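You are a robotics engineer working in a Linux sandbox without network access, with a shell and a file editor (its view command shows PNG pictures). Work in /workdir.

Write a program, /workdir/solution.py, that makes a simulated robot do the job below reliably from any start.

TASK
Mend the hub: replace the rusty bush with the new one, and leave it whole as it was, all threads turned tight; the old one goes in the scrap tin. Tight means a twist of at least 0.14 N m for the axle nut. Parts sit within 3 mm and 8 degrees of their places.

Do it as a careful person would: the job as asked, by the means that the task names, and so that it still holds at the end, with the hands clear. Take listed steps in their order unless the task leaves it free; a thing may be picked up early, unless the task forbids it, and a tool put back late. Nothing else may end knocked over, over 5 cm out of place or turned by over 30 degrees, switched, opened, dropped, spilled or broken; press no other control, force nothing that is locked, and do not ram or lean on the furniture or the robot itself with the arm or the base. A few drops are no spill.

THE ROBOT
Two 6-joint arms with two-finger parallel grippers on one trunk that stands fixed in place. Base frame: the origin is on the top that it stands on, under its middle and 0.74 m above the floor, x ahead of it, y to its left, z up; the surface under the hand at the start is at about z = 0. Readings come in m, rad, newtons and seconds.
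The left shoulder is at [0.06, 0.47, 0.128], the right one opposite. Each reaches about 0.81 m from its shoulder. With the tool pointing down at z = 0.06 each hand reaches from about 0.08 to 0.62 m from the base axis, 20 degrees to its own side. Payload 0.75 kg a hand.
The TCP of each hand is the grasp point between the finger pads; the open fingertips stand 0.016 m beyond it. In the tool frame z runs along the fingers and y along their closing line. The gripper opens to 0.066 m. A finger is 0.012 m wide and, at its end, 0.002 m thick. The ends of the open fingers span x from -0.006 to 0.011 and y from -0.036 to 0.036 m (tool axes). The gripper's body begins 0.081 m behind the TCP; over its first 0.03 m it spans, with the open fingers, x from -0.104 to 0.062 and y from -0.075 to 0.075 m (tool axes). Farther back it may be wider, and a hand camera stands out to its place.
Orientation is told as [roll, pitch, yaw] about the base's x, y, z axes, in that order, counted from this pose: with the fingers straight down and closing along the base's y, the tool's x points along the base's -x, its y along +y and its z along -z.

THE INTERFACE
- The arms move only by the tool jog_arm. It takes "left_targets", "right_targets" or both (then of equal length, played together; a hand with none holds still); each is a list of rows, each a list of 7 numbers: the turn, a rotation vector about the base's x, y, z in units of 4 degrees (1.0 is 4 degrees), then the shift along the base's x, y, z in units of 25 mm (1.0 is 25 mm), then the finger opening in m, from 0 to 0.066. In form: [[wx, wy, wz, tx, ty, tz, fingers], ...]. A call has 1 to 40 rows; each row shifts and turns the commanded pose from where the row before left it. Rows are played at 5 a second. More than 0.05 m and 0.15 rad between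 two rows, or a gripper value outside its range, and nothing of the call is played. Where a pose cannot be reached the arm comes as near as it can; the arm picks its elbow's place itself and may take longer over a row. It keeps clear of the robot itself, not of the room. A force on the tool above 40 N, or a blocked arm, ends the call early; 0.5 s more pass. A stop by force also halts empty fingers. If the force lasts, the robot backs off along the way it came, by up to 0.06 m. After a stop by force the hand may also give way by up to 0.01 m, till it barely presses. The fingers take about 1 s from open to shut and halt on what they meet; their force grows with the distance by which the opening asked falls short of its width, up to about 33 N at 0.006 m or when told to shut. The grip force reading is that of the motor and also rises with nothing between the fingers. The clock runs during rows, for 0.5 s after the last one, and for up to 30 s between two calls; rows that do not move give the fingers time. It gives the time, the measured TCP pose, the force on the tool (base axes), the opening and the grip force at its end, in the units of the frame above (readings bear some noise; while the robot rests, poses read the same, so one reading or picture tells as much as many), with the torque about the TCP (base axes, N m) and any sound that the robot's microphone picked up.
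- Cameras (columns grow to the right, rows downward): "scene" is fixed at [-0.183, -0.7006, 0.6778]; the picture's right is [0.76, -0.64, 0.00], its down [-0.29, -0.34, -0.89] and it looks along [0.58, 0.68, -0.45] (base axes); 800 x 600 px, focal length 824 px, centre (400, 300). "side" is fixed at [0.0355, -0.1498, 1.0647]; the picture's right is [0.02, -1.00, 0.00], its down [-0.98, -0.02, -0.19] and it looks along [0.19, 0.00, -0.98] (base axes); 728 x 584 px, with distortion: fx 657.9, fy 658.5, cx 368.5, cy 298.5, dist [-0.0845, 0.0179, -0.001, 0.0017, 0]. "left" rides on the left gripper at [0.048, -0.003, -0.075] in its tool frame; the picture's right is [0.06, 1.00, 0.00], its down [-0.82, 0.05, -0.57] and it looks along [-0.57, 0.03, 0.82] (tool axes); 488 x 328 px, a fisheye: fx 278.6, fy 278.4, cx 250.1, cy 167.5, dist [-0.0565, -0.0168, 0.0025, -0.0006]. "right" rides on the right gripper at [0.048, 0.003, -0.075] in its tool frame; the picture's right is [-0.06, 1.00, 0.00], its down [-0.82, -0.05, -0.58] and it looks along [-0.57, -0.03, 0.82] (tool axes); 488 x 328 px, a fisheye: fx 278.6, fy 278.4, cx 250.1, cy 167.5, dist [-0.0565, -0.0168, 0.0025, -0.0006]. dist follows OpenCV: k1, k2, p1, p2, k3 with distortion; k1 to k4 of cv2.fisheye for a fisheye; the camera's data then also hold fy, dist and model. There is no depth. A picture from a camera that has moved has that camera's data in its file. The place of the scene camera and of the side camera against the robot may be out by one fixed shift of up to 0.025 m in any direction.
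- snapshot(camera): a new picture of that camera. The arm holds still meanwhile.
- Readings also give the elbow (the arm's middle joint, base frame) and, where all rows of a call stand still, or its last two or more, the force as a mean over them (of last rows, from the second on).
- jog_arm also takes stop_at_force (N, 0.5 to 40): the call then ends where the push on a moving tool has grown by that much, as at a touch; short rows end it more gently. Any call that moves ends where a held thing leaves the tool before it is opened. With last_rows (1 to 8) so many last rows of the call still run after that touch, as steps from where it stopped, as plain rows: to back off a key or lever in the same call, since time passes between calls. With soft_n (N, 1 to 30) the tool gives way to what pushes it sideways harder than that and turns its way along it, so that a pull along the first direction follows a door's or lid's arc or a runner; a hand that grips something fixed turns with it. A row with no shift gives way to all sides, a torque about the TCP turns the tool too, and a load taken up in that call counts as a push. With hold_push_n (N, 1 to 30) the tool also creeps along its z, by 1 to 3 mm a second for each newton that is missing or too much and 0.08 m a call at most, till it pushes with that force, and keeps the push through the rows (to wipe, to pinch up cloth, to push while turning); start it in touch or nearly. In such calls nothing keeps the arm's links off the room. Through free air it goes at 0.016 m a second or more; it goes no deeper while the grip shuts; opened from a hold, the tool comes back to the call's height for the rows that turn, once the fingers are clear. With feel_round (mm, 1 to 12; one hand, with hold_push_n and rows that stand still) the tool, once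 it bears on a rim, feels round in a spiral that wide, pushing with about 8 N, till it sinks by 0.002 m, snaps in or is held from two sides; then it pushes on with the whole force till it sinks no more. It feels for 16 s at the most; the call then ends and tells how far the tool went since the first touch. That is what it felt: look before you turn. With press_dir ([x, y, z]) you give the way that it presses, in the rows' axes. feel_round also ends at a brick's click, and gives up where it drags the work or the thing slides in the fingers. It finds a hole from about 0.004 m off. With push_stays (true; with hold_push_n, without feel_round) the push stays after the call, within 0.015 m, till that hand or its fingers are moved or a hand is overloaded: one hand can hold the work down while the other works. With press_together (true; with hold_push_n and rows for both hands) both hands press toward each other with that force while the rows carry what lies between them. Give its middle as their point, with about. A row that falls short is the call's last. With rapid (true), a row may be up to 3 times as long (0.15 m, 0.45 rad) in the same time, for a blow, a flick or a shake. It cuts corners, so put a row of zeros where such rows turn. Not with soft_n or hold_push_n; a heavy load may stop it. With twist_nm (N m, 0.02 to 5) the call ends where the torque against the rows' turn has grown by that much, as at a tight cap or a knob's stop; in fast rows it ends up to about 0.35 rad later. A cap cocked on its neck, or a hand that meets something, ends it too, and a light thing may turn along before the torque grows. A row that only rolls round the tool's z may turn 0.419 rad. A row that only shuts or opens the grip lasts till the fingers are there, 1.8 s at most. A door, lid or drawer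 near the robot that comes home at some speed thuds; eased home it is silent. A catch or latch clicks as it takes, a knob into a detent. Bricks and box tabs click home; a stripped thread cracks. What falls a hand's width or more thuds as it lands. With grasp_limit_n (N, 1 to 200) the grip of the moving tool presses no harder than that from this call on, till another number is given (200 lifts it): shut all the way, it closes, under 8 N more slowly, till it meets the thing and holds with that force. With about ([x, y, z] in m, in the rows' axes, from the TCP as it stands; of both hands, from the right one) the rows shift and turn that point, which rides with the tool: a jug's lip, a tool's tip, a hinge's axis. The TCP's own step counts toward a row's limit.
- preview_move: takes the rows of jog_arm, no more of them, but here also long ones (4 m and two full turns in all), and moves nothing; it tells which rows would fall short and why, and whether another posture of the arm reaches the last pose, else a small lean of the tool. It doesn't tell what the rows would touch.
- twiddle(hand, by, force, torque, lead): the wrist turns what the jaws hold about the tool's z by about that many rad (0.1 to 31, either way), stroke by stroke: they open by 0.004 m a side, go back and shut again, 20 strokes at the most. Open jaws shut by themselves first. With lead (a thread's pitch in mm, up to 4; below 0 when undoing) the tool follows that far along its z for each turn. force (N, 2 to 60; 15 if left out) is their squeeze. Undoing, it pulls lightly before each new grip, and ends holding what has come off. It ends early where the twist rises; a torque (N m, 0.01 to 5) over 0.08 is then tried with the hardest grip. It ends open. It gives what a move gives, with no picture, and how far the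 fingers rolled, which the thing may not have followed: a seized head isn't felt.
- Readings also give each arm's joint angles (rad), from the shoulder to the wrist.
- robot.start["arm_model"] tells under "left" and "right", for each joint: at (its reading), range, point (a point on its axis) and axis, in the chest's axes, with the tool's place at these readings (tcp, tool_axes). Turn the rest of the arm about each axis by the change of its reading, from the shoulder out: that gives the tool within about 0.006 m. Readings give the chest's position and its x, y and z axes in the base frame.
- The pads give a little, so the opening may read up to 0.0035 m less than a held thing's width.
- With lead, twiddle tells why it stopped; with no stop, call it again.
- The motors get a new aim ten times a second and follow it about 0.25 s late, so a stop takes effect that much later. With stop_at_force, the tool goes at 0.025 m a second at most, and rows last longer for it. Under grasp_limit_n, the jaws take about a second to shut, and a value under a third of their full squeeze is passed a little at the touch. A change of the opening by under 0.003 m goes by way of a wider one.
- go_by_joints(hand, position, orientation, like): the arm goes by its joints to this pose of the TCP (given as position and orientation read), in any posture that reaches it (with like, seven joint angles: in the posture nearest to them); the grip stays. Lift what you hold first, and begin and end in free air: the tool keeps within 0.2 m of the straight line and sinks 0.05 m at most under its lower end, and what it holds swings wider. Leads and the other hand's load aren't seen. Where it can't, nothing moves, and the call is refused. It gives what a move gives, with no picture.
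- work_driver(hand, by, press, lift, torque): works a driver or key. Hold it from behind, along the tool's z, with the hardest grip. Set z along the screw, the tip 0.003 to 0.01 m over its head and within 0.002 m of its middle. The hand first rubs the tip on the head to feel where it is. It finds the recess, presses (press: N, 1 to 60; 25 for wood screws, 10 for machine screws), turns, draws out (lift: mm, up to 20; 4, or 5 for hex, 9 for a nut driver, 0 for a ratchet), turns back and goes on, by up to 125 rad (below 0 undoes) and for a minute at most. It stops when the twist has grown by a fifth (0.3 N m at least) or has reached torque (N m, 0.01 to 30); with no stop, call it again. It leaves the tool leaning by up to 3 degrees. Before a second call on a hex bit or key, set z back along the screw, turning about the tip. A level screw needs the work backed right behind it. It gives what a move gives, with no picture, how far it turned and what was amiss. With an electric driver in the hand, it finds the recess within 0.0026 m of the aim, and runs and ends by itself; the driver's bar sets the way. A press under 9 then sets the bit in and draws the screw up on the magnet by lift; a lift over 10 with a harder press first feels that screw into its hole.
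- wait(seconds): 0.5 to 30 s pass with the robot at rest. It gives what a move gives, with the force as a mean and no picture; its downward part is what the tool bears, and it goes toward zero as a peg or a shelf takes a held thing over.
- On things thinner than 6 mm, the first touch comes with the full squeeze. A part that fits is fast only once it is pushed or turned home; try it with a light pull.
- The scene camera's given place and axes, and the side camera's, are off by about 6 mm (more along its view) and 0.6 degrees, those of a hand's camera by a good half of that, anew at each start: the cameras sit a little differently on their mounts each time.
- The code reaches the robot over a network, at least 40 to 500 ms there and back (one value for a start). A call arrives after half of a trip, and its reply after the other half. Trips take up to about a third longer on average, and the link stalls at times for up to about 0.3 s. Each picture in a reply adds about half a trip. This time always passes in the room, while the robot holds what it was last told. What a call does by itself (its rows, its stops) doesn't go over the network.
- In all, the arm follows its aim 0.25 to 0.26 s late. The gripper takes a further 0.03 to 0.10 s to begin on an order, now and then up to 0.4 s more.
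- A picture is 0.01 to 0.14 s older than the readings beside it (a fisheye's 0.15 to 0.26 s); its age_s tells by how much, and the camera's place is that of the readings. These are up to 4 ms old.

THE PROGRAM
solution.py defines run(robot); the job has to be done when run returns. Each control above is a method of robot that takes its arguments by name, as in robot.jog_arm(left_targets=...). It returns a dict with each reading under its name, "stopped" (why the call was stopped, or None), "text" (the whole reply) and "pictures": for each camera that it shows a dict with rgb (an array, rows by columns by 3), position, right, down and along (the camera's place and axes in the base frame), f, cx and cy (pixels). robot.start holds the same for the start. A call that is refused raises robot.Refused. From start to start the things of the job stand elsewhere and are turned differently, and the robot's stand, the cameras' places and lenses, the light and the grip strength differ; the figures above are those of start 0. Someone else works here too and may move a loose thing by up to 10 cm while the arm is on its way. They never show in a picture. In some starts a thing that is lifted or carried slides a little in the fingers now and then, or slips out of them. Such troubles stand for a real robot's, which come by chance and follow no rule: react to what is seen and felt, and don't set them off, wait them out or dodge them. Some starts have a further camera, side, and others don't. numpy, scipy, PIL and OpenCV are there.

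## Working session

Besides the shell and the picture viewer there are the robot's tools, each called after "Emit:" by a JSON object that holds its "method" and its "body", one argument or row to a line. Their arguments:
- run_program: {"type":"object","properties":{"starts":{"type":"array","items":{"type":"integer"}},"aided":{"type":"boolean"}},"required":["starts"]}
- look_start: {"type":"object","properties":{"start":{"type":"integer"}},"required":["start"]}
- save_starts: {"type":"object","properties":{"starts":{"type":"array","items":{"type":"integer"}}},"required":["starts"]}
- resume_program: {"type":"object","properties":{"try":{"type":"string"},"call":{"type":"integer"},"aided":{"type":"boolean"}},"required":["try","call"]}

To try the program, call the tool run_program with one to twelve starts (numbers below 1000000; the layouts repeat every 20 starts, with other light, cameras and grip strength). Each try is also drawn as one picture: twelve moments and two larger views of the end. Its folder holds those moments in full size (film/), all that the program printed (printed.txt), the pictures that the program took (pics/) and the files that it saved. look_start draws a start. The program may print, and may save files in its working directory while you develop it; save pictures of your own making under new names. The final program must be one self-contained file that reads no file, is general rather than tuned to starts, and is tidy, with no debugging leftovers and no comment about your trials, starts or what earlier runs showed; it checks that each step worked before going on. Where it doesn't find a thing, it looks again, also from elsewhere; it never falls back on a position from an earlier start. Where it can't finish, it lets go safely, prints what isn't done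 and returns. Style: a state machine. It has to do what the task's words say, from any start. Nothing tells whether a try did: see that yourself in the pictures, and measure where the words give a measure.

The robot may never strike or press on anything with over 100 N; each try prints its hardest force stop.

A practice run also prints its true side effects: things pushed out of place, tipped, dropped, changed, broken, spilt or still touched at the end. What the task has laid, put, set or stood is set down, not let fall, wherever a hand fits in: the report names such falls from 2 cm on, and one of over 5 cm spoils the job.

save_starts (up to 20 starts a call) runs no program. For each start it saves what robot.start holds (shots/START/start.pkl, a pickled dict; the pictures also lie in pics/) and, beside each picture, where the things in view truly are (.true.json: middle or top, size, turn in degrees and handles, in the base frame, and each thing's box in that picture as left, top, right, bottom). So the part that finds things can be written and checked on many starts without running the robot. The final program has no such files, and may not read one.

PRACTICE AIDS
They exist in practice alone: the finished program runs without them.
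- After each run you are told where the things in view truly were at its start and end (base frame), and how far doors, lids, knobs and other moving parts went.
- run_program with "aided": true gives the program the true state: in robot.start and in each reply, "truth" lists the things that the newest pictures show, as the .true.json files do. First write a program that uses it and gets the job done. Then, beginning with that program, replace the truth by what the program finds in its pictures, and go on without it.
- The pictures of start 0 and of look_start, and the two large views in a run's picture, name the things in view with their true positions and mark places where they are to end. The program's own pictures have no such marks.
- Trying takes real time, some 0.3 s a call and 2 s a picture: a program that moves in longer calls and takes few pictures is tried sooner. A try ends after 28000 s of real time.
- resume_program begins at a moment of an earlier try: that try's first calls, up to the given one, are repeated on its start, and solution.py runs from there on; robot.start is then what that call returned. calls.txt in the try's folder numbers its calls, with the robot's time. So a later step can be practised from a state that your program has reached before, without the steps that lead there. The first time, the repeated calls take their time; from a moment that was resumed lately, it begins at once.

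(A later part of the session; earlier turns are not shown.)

```bash
cd /workdir && cat src/g_job.py
```

```text
class Job(Hands):
    """The state machine. Each state does one step, checks it and names the next state.

    After a setback the hands are freed and the same state begins anew, from what is then found on the bench.
    """

    def __init__(self, robot):
        super().__init__(robot)
        self.wrench, self.setbacks = None, 0

    def survey(self):
        for arm in self.arms:
            arm.go_home()
        self.find_hub()
        for arm in (self.right, self.left):
            self.visit_hub(arm)
        self.wrench = self.nearest_arms(self.hub.p)[0]
        return 'find_loose_things'

    def find_hub(self):
        for y in (0, 0.15, -0.15):
            point = np.array([0.34, y, PLATE])
            fits, _ = self.sprocket.scan(self.look_at(self.right, point, 0.25), PLATE - self.sprocket.height, point, 0.16)
            if best(fits).share > SURE - 0.1:
                fit = self.sprocket.locate(self.look_at(self.right, best(fits).p, 0.19), best(fits), 0.02)
                note('hub', best(fits).share, fit.share, fit.p)
                if fit.share > SURE:
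                    self.hub = Fit(at_height(fit.p, PLATE), about_z(fit.yaw))
                    self.right.correct(fit, self.hub)
                    for part in (self.nut, self.spacer, self.sprocket):
                        part.pose, part.seated = self.seat(part), True
                    return
        raise Setback('the hub is nowhere to be seen')

    def find_loose_things(self):
        self.find_tin(self.left)
        self.find(self.bush)
        self.choose_spot(self.right, self.sprocket)
        return 'take_off_nut'

    def sight_nut(self, view):
        """Note how high the nut sits on the axle and how it is turned, if the picture shows that well."""
        fit = self.nut.on_axle(view, self.hub.p)
        note('nut', round(fit.share, 2), np.round((fit.p - at_height(self.hub.p, 0.15)) * 1000, 1), round(fit.yaw / DEG))
        if fit.share > 0.45:
            self.nut.pose = Fit(at_height(self.hub.p, fit.p[2]), about_z(fit.yaw))

    def nut_height(self):
        return self.nut.pose.p[2] - self.nut.height - NUT_SEAT

    def wrench_pose(self, arm, roll):
        """A grip on the nut's flats with the last joint at most that far rolled, anticlockwise from above."""
        bearing = arm.kin.bearing(self.hub.p)
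        yaw = bearing + roll - np.sign(roll) * self.nut.period / 2
        yaw += wrap(self.nut.pose.yaw - yaw, self.nut.period)
        depth = self.nut.depth + np.clip(self.nut_height(), 0, 0.002)
        return arm.within_reach(Fit(self.nut.pose.p + UP * (TIP - depth), tool_axes(yaw)), self.nut.stretch)

    def reach_for_nut(self, arm):
        """Bring the fingers round the nut, unless they are there."""
        if apart(arm.tool.p, self.hub.p) < 0.01 and arm.tool.p[2] < self.nut.pose.p[2] + 0.012:
            return
        self.sight_nut(self.visit_hub(arm))
        arm.fingers(0.036)
        self.travel(arm, arm.within_reach(self.wrench_pose(arm, 0.5).shifted(UP * 0.016)))
        self.sight_nut(self.sight_hub(arm, arm.look()))
        arm.move(self.wrench_pose(arm, 0.5), speed=0.006)

    def grip_nut(self, arm, roll):
        """With the fingers round the nut: open, roll back and shut on its flats."""
        arm.fingers(0.036)
        arm.roll(roll - np.sign(roll) * 0.2 - arm.rolled)
        self.sight_nut(self.sight_hub(arm, arm.look()))
        arm.settle(self.wrench_pose(arm, roll), 0.7 * MM, 4)
        note('grip', change(arm.tool, self.wrench_pose(arm, roll)))
        self.shut_on(arm, self.nut)

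    def turn_nut(self, arm, angle, step=0.4, **options):
        """Turn the gripped nut anticlockwise from above; tells whether it went all the way."""
        before = arm.rolled
        done = arm.roll(angle, step, **options)
        turned = arm.rolled - before
        height = np.clip(self.nut.pose.p[2] + PITCH * turned / (2 * np.pi), NUT_SEAT + self.nut.height, self.nut.top + 0.001)
        self.nut.pose = Fit(at_height(self.hub.p, height), self.nut.pose.spun(turned).R)
        return done

    def unscrew_nut(self, arm):
        """Give the nut as many turns as its thread needs, and more while it does not come."""
        self.reach_for_nut(arm)
        needed = (NUT_FREE + 0.0008 - NUT_SEAT - self.nut_height()) / PITCH * 2 * np.pi
        for _ in range(4):
            while needed > 0:
                self.grip_nut(arm, -ROLL)
                needed -= ROLL - arm.rolled
                self.turn_nut(arm, ROLL - arm.rolled)
            self.grip_nut(arm, 0.5)
            if self.lift(arm, self.nut):
                return
            needed = 3 * np.pi
        raise Setback('the nut does not come off')

    def take_off(self, arm, part):
        """Get the part off the hub and onto the bench."""
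        if not part.seated:
            self.find(part)
        if part.pose.p[2] > HUB_TOP:
            self.choose_spot(arm, part)
            if part is self.nut and part.seated:
                self.unscrew_nut(arm)
            else:
                self.take(part, [arm])
            self.park(arm)

    def take_off_nut(self):
        self.take_off(self.wrench, self.nut)
        return 'take_off_spacer'

    def take_off_spacer(self):
        self.take_off(self.wrench, self.spacer)
        return 'take_off_sprocket'

    def take_off_sprocket(self):
        self.take_off(self.right, self.sprocket)
        return 'find_rusty_bush'

    def find_rusty_bush(self):
        view = self.visit_hub(self.left)
        shares = [rust(view, self.bush_seat(k).p) for k in range(4)]
        note('rust', np.round(shares, 2))
        if max(shares) < sorted(shares)[-2] + 0.1:
            raise Setback('no bush shows as rusty')
        self.socket = int(np.argmax(shares))
        self.rusty.pose, self.rusty.seated = self.seat(self.rusty), True
        return 'scrap_rusty_bush'

    def in_tin(self, part):
        x, y, _ = np.abs(self.tin.inverse().place(at_height(part.middle(part.pose), TIN_TOP)))
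        return x < 0.05 and y < 0.037

    def scrap_rusty_bush(self):
        arm, rusty = self.left, self.rusty
        if not rusty.seated:
            self.find(rusty)
        self.find_tin(arm)
        if not self.in_tin(rusty):
            rusty.spot = at_height(self.tin.p, BOARD)
            self.take(rusty, [arm])
            for _ in range(4):
                self.find_tin(arm)
                rusty.spot = at_height(self.tin.p, BOARD)
                view = self.hover(arm, rusty.spot, 0.055)
                share = tin_scores(view, redness(view), grid(self.tin.p, 0.008, 0.004), self.tin.yaw, 0.3).max()
                note('tin under', round(share, 2))
                if share > SURE:
                    break
            self.set_down(arm, rusty.spot)
            self.find_tin(arm)
            if not self.in_tin(rusty):
                raise Setback('the rusty bush is not in the tin')
        return 'fit_new_bush'

    def fit(self, part):
        """Get the part from the bench onto its seat."""
        if not part.seated:
            self.find(part)
        if part.seated:
            return
        arms = [self.right] if part is self.sprocket else self.nearest_arms(self.seat(part).p)
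        arm = self.take(part, arms, for_hub=True)
        self.insert(arm)
        self.check_seat(arm, part)
        if not part.seated:
            raise Setback(f'the {part.name} does not show on its seat')

    def fit_new_bush(self):
        self.fit(self.bush)
        return 'fit_sprocket'

    def fit_sprocket(self):
        self.fit(self.sprocket)
        return 'fit_spacer'

    def fit_spacer(self):
        self.fit(self.spacer)
        return 'fit_nut'

    def fit_nut(self):
        self.fit(self.nut)
        self.reach_for_nut(self.wrench)
        return 'run_nut_down' if self.nut_height() > 0.0025 else 'lay_nut_down'

    def lay_nut_down(self):
        """A nut that slides over the thread is the wrong way up. From its side it can be tipped onto its other face."""
        arm, nut = self.wrench, self.nut
        if nut.seated:
            self.choose_spot(arm, nut)
            self.reach_for_nut(arm)
            self.grip_nut(arm, 0.5)
            if not self.lift(arm, nut):
                return 'run_nut_down'
            self.park(arm)
        else:
            self.find(nut)
        hold = self.hold(arm, nut, False, [-34]) or self.hold(arm, nut, False, [-30])
        if hold and not nut.pose.lies:
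            self.grab(arm, nut, hold)
            self.set_down(arm, nut.spot, [86, 82, 78, 74, 70])
        return 'fit_nut'

    def run_nut_down(self):
        arm = self.wrench
        self.reach_for_nut(arm)
        for _ in range(12):
            self.grip_nut(arm, ROLL)
            if not self.turn_nut(arm, -ROLL - arm.rolled, 0.3, twist_nm=0.12):
                if self.nut_height() < 0.003:
                    return 'tighten_nut'
                self.grip_nut(arm, -ROLL)
                self.turn_nut(arm, ROLL - arm.rolled)
        if self.nut_height() < 0.0025:
            arm.fingers(0.036)
            return 'lay_nut_down'
        raise Setback('the nut does not run down')

    def tighten_nut(self):
        """Turn in small steps till the twist is well over what is asked, or the flats begin to prise the fingers open."""
        arm = self.wrench
        self.reach_for_nut(arm)
        self.grip_nut(arm, 1.5)
        gap, twists = arm.gap, []
        while len(twists) < 40 and arm.gap < gap + 0.0014 and sum(twists[-3:]) < 3 * 0.24:
            self.turn_nut(arm, -0.04)
            twists.append(arm.twist)
        note('twists', np.round(twists, 2))
        arm.fingers(0.036)
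        arm.rise(0.025)
        self.sight_nut(self.visit_hub(arm))
        if np.mean(twists[-4:]) < 0.18 or self.nut_height() > 0.003:
            raise Setback('the nut is not tight')
        return 'withdraw'

    def withdraw(self):
        for arm in self.arms:
            self.send_home(arm)
        return 'done'

    def free_hands(self):
        """Put down what a hand still holds, note where a part was lost, and lift the open fingers clear."""
        for arm in self.arms:
            part = arm.part
            if part and arm.holds(part):
                arm.rise(0.01)
                if self.setbacks > 1 and part is not self.sprocket:
                    self.choose_spot(arm, part)
                self.set_down(arm, part.spot)
            elif part:
                part.pose = part.standing(at_height(arm.tool.p, BOARD / 2), (arm.tool @ arm.hold).yaw)
                part.seated, arm.part = False, None
            if arm.opening < 0.03:
                arm.fingers(arm.gap + 0.016)
            if arm.tool.p[2] < 0.2:
                arm.rise(0.025)

    def work(self, state='survey'):
        troubled = False
        for _ in range(45):
            if state == 'done' or self.setbacks > 6:
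                break
            try:
                if troubled:
                    self.free_hands()
                troubled = False
                checkpoint(self, state)
                state, self.setbacks = getattr(self, state)(), 0
            except Setback as setback:
                say(f'{state}: {setback}')
                self.setbacks, troubled = self.setbacks + 1, True
        if state != 'done':
            self.give_up(state)

    def give_up(self, state):
        print(f'The hub is not mended: the step "{state.replace("_", " ")}" and those after it are not done.')
        for step in (self.free_hands, self.withdraw):
            try:
                step()
            except Setback as setback:
                print(setback)


def run(robot):
    Job(robot).work()
```

```bash
cd /workdir && cat src/f_hands.py
```

```text
class Eyes(Bench):
    """Moving about and looking."""

    def __init__(self, robot):
        super().__init__()
        self.rig = Rig(robot)
        self.arms = self.left, self.right = self.rig.left, self.rig.right

    def nearest_arms(self, point):
        return sorted(self.arms, key=lambda arm: apart(arm.kin.shoulder, point))

    def other(self, arm):
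        return self.left if arm is self.right else self.right

    def send_home(self, arm):
        if apart(arm.tool.p, arm.home.p) > 0.06 or arm.tool.p[2] < arm.home.p[2] - 0.06:
            arm.move(*self.route(arm, arm.home))

    def travel(self, arm, goal):
        self.send_home(self.other(arm))
        if apart(arm.tool.p, goal.p) < 0.012 and np.linalg.norm(turn_vector(goal.R @ arm.tool.R.T)) < 0.2:
            arm.move(goal, speed=0.015)
        else:
            arm.move(*self.route(arm, goal))

    def look(self, arm):
        """A picture; it tells anew how a held part sits in the fingers, and then leaves that part out."""
        view = arm.look()
        part = arm.part
        if part:
            fit = part.in_hand(view, arm.tool, arm.hold)
            note('in hand', part.name, round(fit.share, 2), change(fit, arm.tool @ arm.hold))
            if fit.share > SURE - 0.1:
                arm.hold = arm.tool.inverse() @ fit
            arm.hold.share = fit.share
            view.cover((arm.tool @ arm.hold).place(part.hull()))
        return view

    def look_at(self, arm, point, distance, *way):
        """A picture of the point; empty fingers open wide to be out of its way."""
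        if not arm.part:
            arm.opening = OPEN
        pose = self.viewpoint(arm, point, distance, *way)
        if not pose:
            raise Setback(f'the {arm.name} arm cannot look at {np.round(point, 2)}')
        self.travel(arm, pose)
        return self.look(arm)

    def sight_hub(self, arm, view, close=True):
        """Correct the arm, and the picture's place, by where the picture shows the hub."""
        radius = 0.006 if close else 0.025
        if self.sprocket.seated:
            true = self.hub
            seen = find_sprocket(view, true, radius, (2 if close else 6) * DEG, 12 * DEG)
        else:
            true = Fit(at_height(self.hub.p, BUSH_TOP), self.hub.R)
            empty = None if self.rusty.seated or self.bush.seated else self.socket
            shape = hub_shape(self.socket if self.rusty.seated else None, empty)
            seen = find_bare_hub(view, true, shape, radius, 0.008 if close else 0.04)
        note('hub', round(seen.share, 2), change(seen, true))
        if seen.share < SURE:
            if close:
                return self.sight_hub(arm, view, False)
            raise Setback('the hub does not show as it should')
        arm.correct(seen, true)
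        arm.register(view)
        return view

    def look_at_hub(self, arm):
        return self.look_at(arm, at_height(self.hub.p, PLATE), 0.17)

    def visit_hub(self, arm):
        return self.sight_hub(arm, self.look_at_hub(arm), close=False)

    def check_seat(self, arm, part):
        """Look whether the part sits on the hub, and tell the picture."""
        view = self.look_at_hub(arm)
        if part is not self.sprocket:
            self.sight_hub(arm, view, close=False)
        part.seated = part.sits(view, self.seat(part))
        if part.seated:
            part.pose = self.seat(part)
        return view

    def recognise(self, part, view, guess, radius):
        """Whether the picture shows the part near the guess; notes its pose if so."""
        fit = part.locate(view, guess, radius)
        note('recognise', part.name, round(fit.share, 2), change(fit, guess))
        rivals = [other for other in (self.nut, self.spacer, self.bush) if other is not part and part is not self.sprocket]
        if fit.share < SURE or any(other.locate(view, fit, 0.002).share > fit.share + 0.05 for other in rivals):
            return False
        part.pose = part.resting(fit)
        return True

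    def confirm(self, part, guess):
        """Whether a close look at the guess shows the part. A lying one is looked at from an end."""
        for arm in self.nearest_arms(guess.p):
            ends = part.ends(guess) if guess.lies else [guess]
            for end in sorted(ends, key=lambda end: end.R[:, 2] @ toward(arm.kin.bearing(end.p))):
                way = (heading(-end.R[:, 2]), 20 * DEG) if end.lies else ()
                if self.viewpoint(arm, end.p, 0.18, *way):
                    return self.recognise(part, self.look_at(arm, end.p, 0.18, *way), end, 0.015)
        return False

    def sweep(self, centre, distance, arms=None):
        """Pictures of the bench with the points that they aim at: at centre, then farther and farther round it."""
        points = [np.array([x, y, BOARD / 2]) for x in (0.18, 0.36) for y in np.arange(-0.42, 0.43, 0.14)]
        points.sort(key=lambda p: apart(p, centre) + 0.2 * (self.nearest_arms(p) != self.nearest_arms(centre)))
        for point in [at_height(centre, BOARD / 2)] + points:
            arm = (arms or self.nearest_arms(point))[0]
            if self.viewpoint(arm, point, distance):
                yield point, self.look_at(arm, point, distance)

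    def pick_out(self, part, view, level, centre, radius):
        """Whether one of the likely things in the picture turns out to be the part."""
        standing, lying = part.scan(view, level, centre, radius)
        note('scan', np.round(centre, 2), [(np.round(f.p, 3), round(float(f.share), 2)) for f in standing + lying])
        likely = [fit for fit in standing if fit.share > SURE - 0.05] + [fit for fit in lying if fit.share > 0.3]
        likely = [fit for fit in likely if NEAR < fit.p[0] < FAR
                  and self.overlap(part.middle(fit)[None] + UP * 0.004, 0, [part]) < 0]
        return any(self.confirm(part, fit) for fit in distinct(likely, 3, 0.025))

    def find_on_hub(self, part):
        """Whether a lost part turns up on its seat or elsewhere on the hub."""
        view = self.check_seat(self.nearest_arms(self.hub.p)[0], part)
        return part.seated or self.pick_out(part, view, PLATE if self.sprocket.seated else HUB_TOP, self.hub.p, 0.07)

    def find(self, part):
        """Look for a loose part where it was, then farther and farther round there."""
        last = part.pose
        centre = last.p if last else self.hub.p + [-0.1, 0.16, 0]
        if not (last and self.confirm(part, last)
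                or apart(centre, self.hub.p) < 0.1 and self.find_on_hub(part)
                or any(self.pick_out(part, view, BOARD / 2, point, 0.17) for point, view in self.sweep(centre, 0.25))):
            raise Setback(f'the {part.name} is nowhere to be seen')
        if part is self.sprocket and not part.seated and abs(wrap(part.pose.yaw - last.yaw)) > np.pi / 2:
            part.pose = part.pose.spun(np.pi)

    def find_tin(self, arm):
        for point, view in self.sweep(self.tin.p if self.tin else self.hub.p + [-0.03, 0.2, 0], 0.27, [arm]):
            tin = find_tin(view)
            if tin and apart(tin.p, point) > 0.015:
                tin = find_tin(self.look_at(arm, tin.p, 0.27))
            if tin:
                self.tin = tin
                note('tin', tin.p, round(tin.yaw / DEG))
                return
        raise Setback('the scrap tin is nowhere to be seen')

    def choose_spot(self, arm, part, for_both=False):
        """Look for bare ground to park the part on, where this arm or both arms reach it; else keep the spot it has."""
        centres = [self.hub.p + [x, y * arm.side, 0] for x, y in ((-0.06, 0.24), (-0.12, 0.1), (-0.06, 0.36))]
        for centre in centres * (not for_both) + [(0.19, 0.0)]:
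            centre = at_height(centre, BOARD / 2)
            spot = self.free_spot(self.arms if for_both else [arm], part, self.look_at(arm, centre, 0.34), centre)
            note('spot', part.name, spot)
            if spot is not None:
                part.spot = spot
                return
        if for_both or part.spot is None or self.overlap(part.spot[None], part.radius + 0.02, [part]) > 0:
            raise Setback(f'there is no room to park the {part.name}')


class Hands(Eyes):
    """Taking and putting."""

    def close_in(self, arm, part, hold):
        """Bring the open fingers round the part, by sight."""
        arm.fingers(part.width + 0.02)
        grip = part.pose @ hold.inverse()
        over = UP * (part.summit(part.pose) + 0.008 - grip.place(UP * TIP)[2])
        self.travel(arm, grip.shifted(over))
        for _ in range(4):
            view = arm.look()
            if part.seated:
                self.sight_hub(arm, view)
            elif not self.recognise(part, view, part.pose, 0.012):
                raise Setback(f'the {part.name} is no longer where it was')
            grip = part.pose @ hold.inverse()
            if arm.near(grip.shifted(over), 3 * MM):
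                break
            arm.move(grip.shifted(over), speed=0.015)
        arm.move(grip, speed=0.006)
        arm.settle(grip, 1 * MM, 3)

    def shut_on(self, arm, part):
        arm.fingers(0)
        if not -0.0035 < arm.gap - part.width < (0.0035 if part.pose.lies else 0.001):
            raise Setback(f'the fingers did not shut on the {part.name}')

    def lift(self, arm, part):
        """Lift the gripped part clear; tells whether it came."""
        grip = arm.tool
        arm.part, arm.hold = part, grip.inverse() @ part.pose
        arm.hold.p[1] = 0
        for height, lag in ((0.01, 0.008), (self.lift_height(part), 0.012)):
            arm.move(grip.shifted(UP * height), speed=0.006, free=False)
            note('lift', round((grip.p[2] + height - arm.tool.p[2]) * 1000, 1), arm.value('contact_force'))
            if arm.tool.p[2] < grip.p[2] + height - lag or part is self.nut and arm.upthrust < -10:
                arm.move(grip, speed=0.006, free=False)
                arm.part = None
                return False
        part.seated = False
        self.look(arm)
        return True

    def grab(self, arm, part, hold):
        if part.seated or part is self.sprocket and part.pose.p[2] < HUB_TOP:
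            self.visit_hub(arm)
        self.close_in(arm, part, hold)
        self.shut_on(arm, part)
        if not self.lift(arm, part):
            raise Setback(f'the {part.name} does not come')

    def tip_over(self, arm, part, hold):
        """Draw the fingertips over a lying part from behind, so that it falls on the end that faces the camera."""
        self.close_in(arm, part, hold)
        arm.fingers(0.004)
        way = part.pose.R[:, 2]
        arm.move(arm.tool.shifted(way * 0.022 + UP * 0.008), speed=0.004, free=False)
        arm.rise(0.025)
        part.pose = part.standing(part.pose.p + way * 0.01 - UP * part.width / 2)
        self.find(part)

    def stand_up(self, part):
        """Take a lying part with the hand leaning one way, and put it down with the hand leaning the other way."""
        for arm in self.nearest_arms(part.pose.p):
            hold = self.lying_hold(arm, part)
            if hold and part is self.nut:
                return self.tip_over(arm, part, hold)
            if hold:
                self.choose_spot(arm, part)
                self.grab(arm, part, hold)
                return self.park(arm)
        raise Setback(f'no arm can take the lying {part.name}')

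    def pass_over(self, arm, part):
        """Have this arm bring the part within reach of the other."""
        hold = self.hold(arm, part, False)
        if not hold:
            raise Setback(f'no arm can take the {part.name}')
        self.choose_spot(arm, part, for_both=True)
        self.grab(arm, part, hold)
        self.park(arm)

    def take(self, part, arms, for_hub=False):
        """Take the part with that of these arms which has to lean least, and tell which."""
        for _ in range(4):
            if part.pose.lies:
                self.stand_up(part)
                continue
            ways = [(arm, hold) for arm in arms for hold in [self.hold(arm, part, for_hub)] if hold]
            if not ways:
                self.pass_over(self.other(arms[0]), part)
                continue
            arm, hold = max(ways, key=lambda way: round(way[1].tilt, 2))
            if part.pose.p[2] < HUB_TOP:
                part.spot = part.pose.p - UP * part.height
            self.grab(arm, part, hold)
            return arm
        raise Setback(f'the {part.name} does not get into a good place for taking')

    def lower(self, arm, goal, beyond):
        """Go straight down till something bears the hand, or so far beyond the goal; tells the height over the goal."""
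        slack = arm.slack()
        for height in np.arange(arm.tool.p[2] - goal.p[2], -beyond - 2 * slack, -0.6 * slack)[1:]:
            done = arm.move(goal.shifted(UP * height), speed=0.005, free=False)
            if not done or arm.tool.p[2] - goal.p[2] - height > slack or arm.upthrust > 10:
                break
        arm.move(arm.tool.shifted(UP * 0.001), free=False)
        note('lowered', change(arm.tool, goal))
        return arm.tool.p[2] - goal.p[2]

    def let_go(self, arm):
        part = arm.part
        part.pose = part.resting(arm.tool @ arm.hold)
        arm.part = None
        arm.fingers(part.width + 0.016)
        arm.rise(part.summit(part.pose) + 0.012 - arm.tool.place(UP * TIP)[2])

    def hover(self, arm, spot, height, tilts=None):
        """Bring the held part so high over the spot, and look."""
        self.travel(arm, (self.putting(arm, spot, tilts) @ arm.hold.inverse()).shifted(UP * height))
        return self.look(arm)

    def set_down(self, arm, spot, tilts=None):
        self.hover(arm, spot, 0.022, tilts)
        goal = self.putting(arm, spot, tilts) @ arm.hold.inverse()
        height = self.lower(arm, goal, 0.03)
        if height > 0.012:
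            height = self.lower(arm, goal, 0.03)
        if not -0.03 < height < 0.019:
            raise Setback(f'the {arm.part.name} found no footing')
        self.let_go(arm)

    def park(self, arm):
        part = arm.part
        self.set_down(arm, part.spot)
        if not self.recognise(part, arm.look(), part.pose, 0.012):
            self.find(part)

    def line_up(self, arm, pose, over):
        """Bring the held part over this pose on the hub, by sight; tells the tool's pose that puts it there."""
        for _ in range(4):
            view = self.look(arm)
            if arm.hold.share <= SURE - 0.1:
                raise Setback(f'the {arm.part.name} does not sit well in the fingers')
            if arm.part is not self.sprocket:
                self.sight_hub(arm, view)
            goal = pose @ arm.hold.inverse()
            if arm.near(goal.shifted(over), 1.5 * MM):
                break
            arm.settle(goal.shifted(over), tries=2)
        arm.settle(goal.shifted(over))
        return goal

    def insert(self, arm):
        """Put the held part on its seat and let go. Where it stands up on an edge, try a little aside or turned."""
        part = arm.part
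        over = UP * part.rise(self.seat(part))
        seat = aim = self.spin(arm, part, self.seat(part), arm.hold, part.spins(), over[2])
        if not seat:
            raise Setback(f'the {part.name} is held the wrong way for its seat')
        self.travel(arm, (seat @ arm.hold.inverse()).shifted(over))
        outward = about_z(arm.kin.bearing(seat.p))
        for attempt, aside in enumerate(((-2, 0), (2, 0), (0, 2), (0, -2), (-4, 0), (4, 0), (0, 0))):
            goal = self.line_up(arm, aim, over)
            height = self.lower(arm, goal, 0.004)
            if height < 0.007 and part is self.nut:
                self.sight_hub(arm, self.look(arm))
                height = (arm.tool @ arm.hold).p[2] - seat.p[2]
                note('seen height', round(height * 1000, 1))
            if height < 0.005:
                self.let_go(arm)
                part.pose, part.seated = seat, True
                return
            arm.move(goal.shifted(over), speed=0.008, free=False)
            if part is self.sprocket and height < 0.03:
                aim = Fit(aim.p, seat.R).spun((-1) ** attempt * (attempt // 2 + 1) * 3 * DEG)
            else:
                aim = seat.shifted(outward[:, :2] @ aside * MM)
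        raise Setback(f'the {part.name} does not go onto its seat')
```

```bash
cd /workdir && cat src/a_base.py src/d_arm.py src/dev.py
```

```text
from functools import cached_property

import cv2
import numpy as np
from scipy.optimize import least_squares
from scipy.spatial.transform import Rotation

MM = 1e-3
DEG = np.pi / 180
UP = np.array([0.0, 0.0, 1.0])
FINGERS_DOWN = np.diag([-1.0, 1.0, -1.0])
OPEN = 0.066
TIP = 0.016
HOVER = 0.007
ROLL = 2.75
NEAR, FAR = 0.06, 0.47
LINE = 2
SURE = 0.6
PITCH = 0.00125


def unit(v):
    return v / (np.linalg.norm(v, axis=-1, keepdims=True) + 1e-12)


def turn(vector):
    return cv2.Rodrigues(np.asarray(vector, float))[0]


def turn_vector(R):
    return Rotation.from_matrix(R).as_rotvec()


def about_z(angle):
    return turn(UP * angle)


def wrap(angle, period=2 * np.pi):
    return (angle + period / 2) % period - period / 2


def heading(v):
    return float(np.arctan2(v[1], v[0]))


def toward(angle):
    return np.array([np.cos(angle), np.sin(angle), 0.0])


def at_height(p, z):
    return np.array([p[0], p[1], z])


def apart(a, b):
    return float(np.hypot(a[0] - b[0], a[1] - b[1]))


def tool_axes(yaw, lean=0.0):
    """Tool axes with the camera looking toward yaw and the fingers leaning that way."""
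    return about_z(yaw) @ turn([0, -lean, 0]) @ FINGERS_DOWN


class Setback(Exception):
    """A step did not work out."""


class Kinematics:
    """The six moving joints of one arm, from the model that the robot gives."""

    def __init__(self, start, name):
        model = start['arm_model'][name]
        chest, axes = np.array(start['chest position']), np.array(start['chest axes']).T
        self.used = [i for i, (lo, hi) in enumerate(model['range']) if hi > lo]
        self.at = np.array(model['at'])[self.used]
        self.points = np.array(model['point'])[self.used] @ axes.T + chest
        self.axes = unit(np.array(model['axis'])[self.used] @ axes.T)
        self.tcp = axes @ model['tcp'] + chest
        self.tool = axes @ Rotation.from_matrix(np.array(model['tool_axes']).T).as_matrix()
        self.shoulder, elbow, wrist = self.points[[1, 2, 4]]
        upper, fore = elbow - self.shoulder, wrist - elbow
        self.hand = np.linalg.norm(self.tcp - wrist)
        self.span = np.linalg.norm(upper) + np.linalg.norm(fore)
        self.straight = self.at[2] - np.arctan2(np.cross(upper, fore) @ self.axes[2], upper @ fore)
        self.facing = heading(wrist - self.shoulder)
        self.roll_sign = np.sign(self.axes[5] @ self.tool[:, 2])
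        self.low, self.high = (np.array(model['range'])[self.used] + [0.17, -0.17]).T
        self.low[2], self.low[4] = self.straight + 0.2, 0.3

    def forward(self, q):
        """TCP, tool axes and Jacobian (shift over turn)."""
        R, t = np.eye(3), np.zeros(3)
        points, axes = [], []
        for point, axis, angle in zip(self.points, self.axes, q - self.at):
            points.append(R @ point + t)
            axes.append(R @ axis)
            R = R @ turn(axis * angle)
            t = points[-1] - R @ point
        p = R @ self.tcp + t
        return p, R @ self.tool, np.vstack([np.cross(axes, p - np.array(points)).T, np.array(axes).T])

    def error(self, q, p, R):
        now, axes, J = self.forward(q)
        return np.r_[p - now, turn_vector(R @ axes.T)], J

    def inverse(self, p, R, q=None):
        """The joints for a pose, near q or else with the elbow up; None if there are none."""
        if self.stretch(p, R) >= 1:
            return None
        fresh = q is None
        if fresh:
            swing = wrap(self.bearing(p - R[:, 2] * self.hand) - self.facing) * self.axes[0, 2]
            q = np.array([self.at[0] + swing, 0, 1.4, 0, 1.5, 0])
            q[5] = self.roll_sign * heading(self.forward(q)[1].T @ R[:, 0])
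        for _ in range(60):
            error, J = self.error(q, p, R)
            if np.abs(error).max() < 1e-6:
                return np.r_[q[:5], wrap(q[5])] if fresh else q
            step = np.linalg.solve(J.T @ J + 1e-7 * np.eye(6), J.T @ error)
            q = q + step * min(1.0, 0.25 / np.abs(step).max())
            q[2] = max(q[2], self.straight + 0.01)
        return None

    def stretch(self, p, R):
        """Distance from shoulder to wrist as a share of the straight arm."""
        return np.linalg.norm(p - R[:, 2] * self.hand - self.shoulder) / self.span

    def bearing(self, p):
        return heading(p - self.shoulder)


BODY = np.array([(x, y, z) for x in np.linspace(-0.11, 0.068, 15) for y in np.linspace(-0.08, 0.08, 13) for z in (-0.076, -0.111)]
                + [(x, y, z) for x, z in ((0.05, -0.068), (0.066, -0.06), (0.08, -0.08)) for y in np.linspace(-0.021, 0.021, 5)])


def hand_points(opening):
    """Points on the fingers, the gripper's body and its camera, in tool axes."""
    fingers = [(x, side * (opening / 2 + y), TIP - h) for h in np.linspace(0, 0.09, 16) for side in (-1, 1)
               for x in np.linspace(-0.002 - 0.29 * h, 0.009 + 0.21 * h, 6) for y in (0.065 * h, 0.002 + 0.39 * h)]
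    return np.vstack([fingers, BODY])


class Arm:
    """One arm. Poses given to it and told by it are true ones: its readings, corrected by what its camera sees.

    Each joint sags under the arm's weight and sticks within a band round its command. The arm keeps track of the
    commanded pose (aim) and leads each joint by its sag, by its friction and by a bias that it learns as it moves.
    """

    FRICTION = np.array([0.002, 0.0115, 0.006, 0.003, 0.003, 0.003])

    def __init__(self, rig, name):
        self.rig, self.name = rig, name
        self.kin = Kinematics(rig.state, name)
        self.side = np.sign(self.kin.shoulder[1])
        self.home = Fit([0.28, 0.4 * self.side, 0.25], tool_axes(0))
        self.offsets, self.shift, self.bias = np.zeros(6), np.zeros(3), np.zeros(6)
        self.opening = OPEN
        self.aim = self.read()
        self.part = self.hold = None
        self.update()
        self.mount = self.find_mount(View(rig.state['pictures'][name]))

    def value(self, key):
        return self.rig.state[self.name + '_' + key]

    def read(self):
        return Fit(self.value('position'), Rotation.from_euler('xyz', self.value('orientation')).as_matrix() @ FINGERS_DOWN)

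    def update(self):
        """Joints and true pose from the newest readings."""
        q, read = np.array(self.value('joint angles'))[self.kin.used], self.read()
        error, J = self.kin.error(q, read.p, read.R)
        weighted = J.T * [30, 30, 30, 1, 1, 1]
        self.q = q + np.linalg.solve(weighted @ J + np.eye(6), weighted @ error)
        self.tool = self.pose(self.q)
        self.gap = self.value('finger_gap')

    def pose(self, q):
        p, R, _ = self.kin.forward(q + self.offsets)
        return Fit(p + self.shift, R)

    def joints(self, pose, near=None):
        """The joint readings for a true pose; None if it is out of reach."""
        q = self.kin.inverse(pose.p - self.shift, pose.R, None if near is None else near + self.offsets)
        if q is not None and np.all((q - self.offsets > self.kin.low) & (q - self.offsets < self.kin.high)):
            return q - self.offsets
        return None

    def stretch(self, pose):
        return self.kin.stretch(pose.p - self.shift, pose.R)

    def within_reach(self, pose, stretch=0.975):
        """The pose, leaning outward about its fingertips as far as it takes to reach it."""
        axis = np.cross(toward(self.kin.bearing(pose.p)), UP)
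        tip = pose.place(UP * TIP)
        for lean in np.arange(0, 45, 0.5) * DEG:
            R = turn(axis * lean) @ pose.R
            leaning = Fit(tip - R[:, 2] * TIP, R)
            if self.stretch(leaning) <= stretch and self.joints(leaning) is not None:
                break
        return leaning

    def points(self):
        """Points on the hand and on what it holds, in tool axes."""
        if self.part:
            return np.vstack([hand_points(self.part.width), self.hold.place(self.part.hull())])
        return hand_points(self.opening)

    def find_mount(self, view):
        return fit_mount(view, self.read().inverse() @ Fit(view.p, view.R), self.gap)

    def look(self):
        """A new picture, with the camera where it truly is as far as known, and the fingers masked."""
        view = View(self.rig.call('snapshot', camera=self.name)['pictures'][self.name])
        if self.mount.share < 0.88 and self.opening == OPEN:
            self.mount = best([self.mount, self.find_mount(view)])
        self.register(view)
        view.clear &= ~finger_mask(view, self.tool, self.gap)
        return view

    def register(self, view):
        camera = self.tool @ self.mount
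        view.p, view.R = camera.p, camera.R

    def correct(self, seen, true):
        """Take over the correction under which a thing seen at one pose lies at its true pose."""
        tool = true @ seen.inverse() @ self.tool
        for _ in range(3):
            error, J = self.kin.error(self.q + self.offsets, tool.p, tool.R)
            spread = J[3:].T * np.array([1, 1, 0.3, 1, 1, 1])[:, None]
            self.offsets = self.offsets + spread @ np.linalg.solve(J[3:] @ spread, error[3:])
        self.shift = tool.p - self.kin.forward(self.q + self.offsets)[0]
        self.update()

    def play(self, poses, step=0.145, **options):
        """Command these poses (as read, not corrected) in rows that turn by step at most; tells whether all were played."""
        way = [self.aim]
        for pose in poses:
            last = way[-1]
            swing, shift = turn_vector(pose.R @ last.R.T), pose.p - last.p
            count = int(max(np.linalg.norm(swing) / step, np.linalg.norm(shift) / 0.045)) + 1
            way += [Fit(last.p + shift * share, turn(swing * share) @ last.R) for share in np.arange(1, count + 1) / count]
        for first in range(0, len(way) - 1, 40):
            chain = way[first:first + 41]
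            rows = [np.r_[turn_vector(b.R @ a.R.T) / (4 * DEG), (b.p - a.p) / 0.025, self.opening].tolist()
                    for a, b in zip(chain, chain[1:])]
            reply = self.rig.call('jog_arm', **{self.name + '_targets': rows}, **options)
            short = bool(reply['stopped']) or 'out of reach' in reply['text']
            self.aim = self.command(self.q) if short else chain[-1]
            if self.part and not self.holds(self.part):
                raise Setback(f'the {self.part.name} slipped out')
            if short:
                return False
        return True

    def holds(self, part):
        return self.gap > part.width - 0.005

    def go_home(self):
        """Go by the joints, which makes the commanded pose known."""
        angles = Rotation.from_matrix(self.home.R @ FINGERS_DOWN).as_euler('xyz')
        self.rig.call('go_by_joints', hand=self.name, position=self.home.p.tolist(), orientation=angles.tolist())
        self.aim = self.home

    def sag(self, q):
        p, R, _ = self.kin.forward(q)
        return np.array([0, 0.0025 - 0.043 * apart(p - 0.12 * R[:, 2], self.kin.shoulder), -0.008, 0, 0, 0]) + self.bias

    def command(self, q, lead=0):
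        """The commanded pose under which the joints come to these readings."""
        return Fit(*self.kin.forward(q + self.sag(q) + lead)[:2])

    def slack(self):
        """How far the joints' friction can keep the tool from its height."""
        return max(self.FRICTION[1] * apart(self.tool.p, self.kin.shoulder), 0.005)

    def follow(self, path, free=True):
        """Run through these joint readings, each joint led by its friction, and leave each in the middle of its band."""
        steps = np.diff(np.vstack([self.q, path]), axis=0)
        leads = np.sign(steps) * (np.abs(steps).sum(0) > 0.001) * self.FRICTION
        commands = [(self.q, leads[0]), *zip(path, leads)] + [(path[-1], leads[-1])] * 2 + [(path[-1], 0)]
        done = self.play([self.command(q, lead) for q, lead in commands])
        if free and not done:
            raise Setback(f'the {self.name} arm was stopped')
        if free:
            self.learn((path[-1] - self.q) * (leads[-1] != 0))
        return done

    def learn(self, miss):
        """Put a miss of the joints down partly to their bias, partly to an error in the aim."""
        causes = np.hstack([np.eye(6), 0.25 * np.linalg.pinv(self.kin.forward(self.q)[2])[:, :3]])
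        step = 0.3 * np.linalg.pinv(causes) @ miss
        self.bias = np.clip(self.bias + step[:6], -0.02, 0.02)
        self.aim = self.aim.shifted(-0.25 * step[6:])

    def line(self, q, pose, speed):
        """Joint readings along the straight line from q to a pose, about speed apart."""
        goal = self.joints(pose)
        if goal is None:
            raise Setback(f'the {self.name} arm cannot reach {np.round(pose.p, 3)}')
        first, swing = self.pose(q).p, np.abs(goal - q)
        count = int(max(np.linalg.norm(pose.p - first) / speed, swing.sum() / 0.2, swing.max() / 0.1)) + 1
        path = []
        for share in np.arange(1, count + 1) / count:
            between = q + (goal - q) * share
            straight = self.joints(Fit(first + (pose.p - first) * share, self.pose(between).R), between)
            path.append(between if straight is None else straight)
        return path

    def move(self, *poses, speed=0.025, free=True):
        path = [self.q]
        for pose in poses:
            path += self.line(path[-1], pose, speed)
        return self.follow(np.array(path[1:]), free)

    def nudge(self, pose):
        """A small correction that leaves the stiff shoulder alone and lets the tool tip a little instead."""
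        error, J = self.kin.error(self.q + self.offsets, pose.p - self.shift, pose.R)
        weight = np.array([1, 1, 1, 0.03, 0.03, 0.05])
        J[:, 1] = 0
        self.follow((self.q + np.linalg.lstsq(J * weight[:, None], error * weight, rcond=1e-6)[0])[None])

    def rise(self, height):
        self.move(self.within_reach(self.tool.shifted(UP * height)), speed=0.01, free=False)

    def near(self, pose, within):
        return (apart(self.tool.p, pose.p) < within and abs(self.tool.p[2] - pose.p[2]) < 1.5 * within
                and np.linalg.norm(turn_vector(pose.R @ self.tool.R.T)) < 1.5 * DEG)

    def settle(self, pose, within=0.8 * MM, tries=5):
        for _ in range(tries):
            if self.near(pose, within):
                return
            if self.near(pose, 2.5 * MM):
                self.nudge(pose)
            else:
                self.move(pose, speed=0.015)

    @property
    def upthrust(self):
        return self.value('contact_force')[2]

    @property
    def rolled(self):
        """The last joint's angle, anticlockwise from above."""
        return -self.kin.roll_sign * self.q[5]

    @property
    def twist(self):
        """The torque with which the tool turns its hold clockwise from above."""
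        return -float(self.read().R[:, 2] @ self.value('torque'))

    def roll(self, angle, step=0.4, **options):
        """Turn the last joint alone, anticlockwise from above; tells whether it went all the way."""
        return self.play([Fit(self.aim.p, self.aim.R @ about_z(-angle * share)) for share in (0.5, 1)], step, **options)

    def fingers(self, opening):
        self.opening = float(np.clip(opening, 0, OPEN))
        self.play([self.aim] * 2)


class Rig:
    """The robot with its newest readings."""

    def __init__(self, robot):
        self.robot = robot
        self.state = dict(robot.start)
        self.left, self.right = Arm(self, 'left'), Arm(self, 'right')

    def call(self, control, **arguments):
        try:
            reply = getattr(self.robot, control)(**arguments)
        except self.robot.Refused as refusal:
            raise Setback(f'{control} was refused: {refusal}') from refusal
        self.state.update(reply)
        self.left.update()
        self.right.update()
        return reply


import pickle, os
np.set_printoptions(precision=4, suppress=True, linewidth=200)
RESUME = None
_look = Arm.look
_n = [0]
def _dev_look(self):
    v = _look(self)
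    d = {k: x for k, x in v.__dict__.items() if k in ('focal', 'middle', 'dist', 'p', 'R')}
    d['clear'] = np.packbits(v.clear)
    pr = lambda f: f and (f.p, f.R)
    pickle.dump(dict(view=d, arm=self.name, tool=pr(self.tool), hold=pr(self.hold) if self.part else None, part=getattr(self.part, 'name', None), q=self.q, state={k: x for k, x in self.rig.state.items() if k not in ('pictures', 'text', 'arm_model')}, shift=self.shift, offsets=self.offsets, mount=pr(self.mount),
                     hub=pr(_job[0].hub), socket=_job[0].socket, poses={p.name: pr(p.pose) for p in _job[0].parts}), open(f'snap{_n[0]:03d}.pkl', 'wb'))
    cv2.imwrite(f'snap{_n[0]:03d}.png', v.rgb[..., ::-1]); v.number = _n[0]; _n[0] += 1
    return v
Arm.look = _dev_look
_call = Rig.call
_c = [0]
_job = [None]
def angles(R): return np.round(np.degrees(Rotation.from_matrix(R @ FINGERS_DOWN).as_euler('xyz')), 1)
def change(a, b): return f'{np.round((a.p - b.p) * 1000, 1)} {np.round(turn_vector(a.R @ b.R.T) / DEG, 1)}'
def _dev_call(self, control, **a):
    r = _call(self, control, **a); _c[0] += 1
    h = a.get('hand') or a.get('camera') or ('left' if 'left_targets' in a else 'right')
    if h not in ('left', 'right'): h = 'left'
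    s = self.state; arm = getattr(self, h)
    extra = {k: v for k, v in r.items() if not k.startswith(('left', 'right', 'chest', 'stops so')) and k not in ('stopped', 'text', 'time', 'pictures', 'truth', 'taken')}
    with open('trace.txt', 'a') as f:
        if control == 'snapshot': print(_c[0], f'snap{_n[0]}', h[0], file=f)
        else: print(_c[0], f"{s['time']:.0f}", h[0], np.round(arm.tool.p * 1000, 1), angles(arm.tool.R), 'F', np.round(s[h + '_contact_force']).astype(int), 'Tz', s[h + '_torque'][2], 'gap', round(s[h + '_finger_gap'] * 1000, 1),
              {k: v for k, v in a.items() if 'targets' not in k and k not in ('hand', 'camera', 'position', 'orientation')} or '', (r.get('stopped') or '')[:90], extra or '', 'OUT OF REACH ' + r['text'][-300:] if 'out of reach' in r['text'] else '', file=f)
    return r
Rig.call = _dev_call
_follow = Arm.follow
def _dev_follow(self, path, free=True):
    d = dict(call=_c[0] + 1, arm=self.name, before=self.q, path=np.array(path), bias=self.bias.copy(), free=free, part=getattr(self.part, 'name', None), goal=self.pose(path[-1]).p)
    r = _follow(self, path, free)
    d.update(after=self.q, p=self.tool.p, F=self.value('contact_force'), T=self.value('torque'), done=r)
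    with open('moves.pkl', 'ab') as f: pickle.dump(d, f)
    return r
Arm.follow = _dev_follow
def note(*a):
    with open('trace.txt', 'a') as f: print('   #', *a, file=f)
def say(*a):
    print(f'[{_c[0]}]', *a); note(*a)
_init = Job.__init__
def _dev_init(self, robot):
    _init(self, robot); _job[0] = self
Job.__init__ = _dev_init
def _pack(job):
    pr = lambda f: f and (f.p, f.R)
    plain = lambda o: {k: (('fit', pr(v)) if isinstance(v, Fit) else ('part', job.parts.index(v)) if isinstance(v, Part) else ('arm', v.name) if isinstance(v, Arm) else ('raw', v))
                       for k, v in o.__dict__.items() if not isinstance(v, (Rig, Kinematics, Shape, tuple))}
    return dict(job=plain(job), parts=[{k: v for k, v in plain(p).items() if k in ('pose', 'seated', 'spot')} for p in job.parts], arms=[plain(a) for a in job.arms], start=job.rig._start, c=_c[0], n=_n[0])
def _unpack(job, d):
    def put(o, items):
        for k, (kind, v) in items.items():
            setattr(o, k, Fit(*v) if kind == 'fit' else job.parts[v] if kind == 'part' else getattr(job, v) if kind == 'arm' else v)
    put(job, d['job'])
    for o, items in zip(job.parts + job.arms, d['parts'] + d['arms']): put(o, items)
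    _c[0], _n[0] = d['c'], d['n']
def checkpoint(job, state):
    _job[0] = job
    note('=====', state, 'at call', _c[0])
    d = _pack(job); d['state'] = state
    pickle.dump(d, open(f'ck{_c[0]:04d}_{state}.pkl', 'wb'))
def run(robot):
    if RESUME:
        import glob
        d = pickle.load(open(glob.glob(f'/workdir/runs/{RESUME[0]}*/ck{RESUME[1]:04d}_*.pkl')[0], 'rb'))
        class Proxy:
            start = d['start']
            def __getattr__(self, k): return getattr(robot, k)
        job = Job(Proxy()); job.rig._start = d['start']; _unpack(job, d)
        job.rig.state.update(robot.start)
        for a in job.arms: a.update()
        _job[0] = job
        if 'experiment' in globals(): return experiment(job)
        return job.work(RESUME[2] if len(RESUME) > 2 else d['state'])
    job = Job(robot); job.rig._start = dict(robot.start); _job[0] = job
    job.rig._start['pictures'] = {k: v for k, v in robot.start['pictures'].items() if k in ('left', 'right')}
    note('mount', job.left.mount.share, job.right.mount.share)
    if 'experiment' in globals(): return experiment(job)
    job.work()
```

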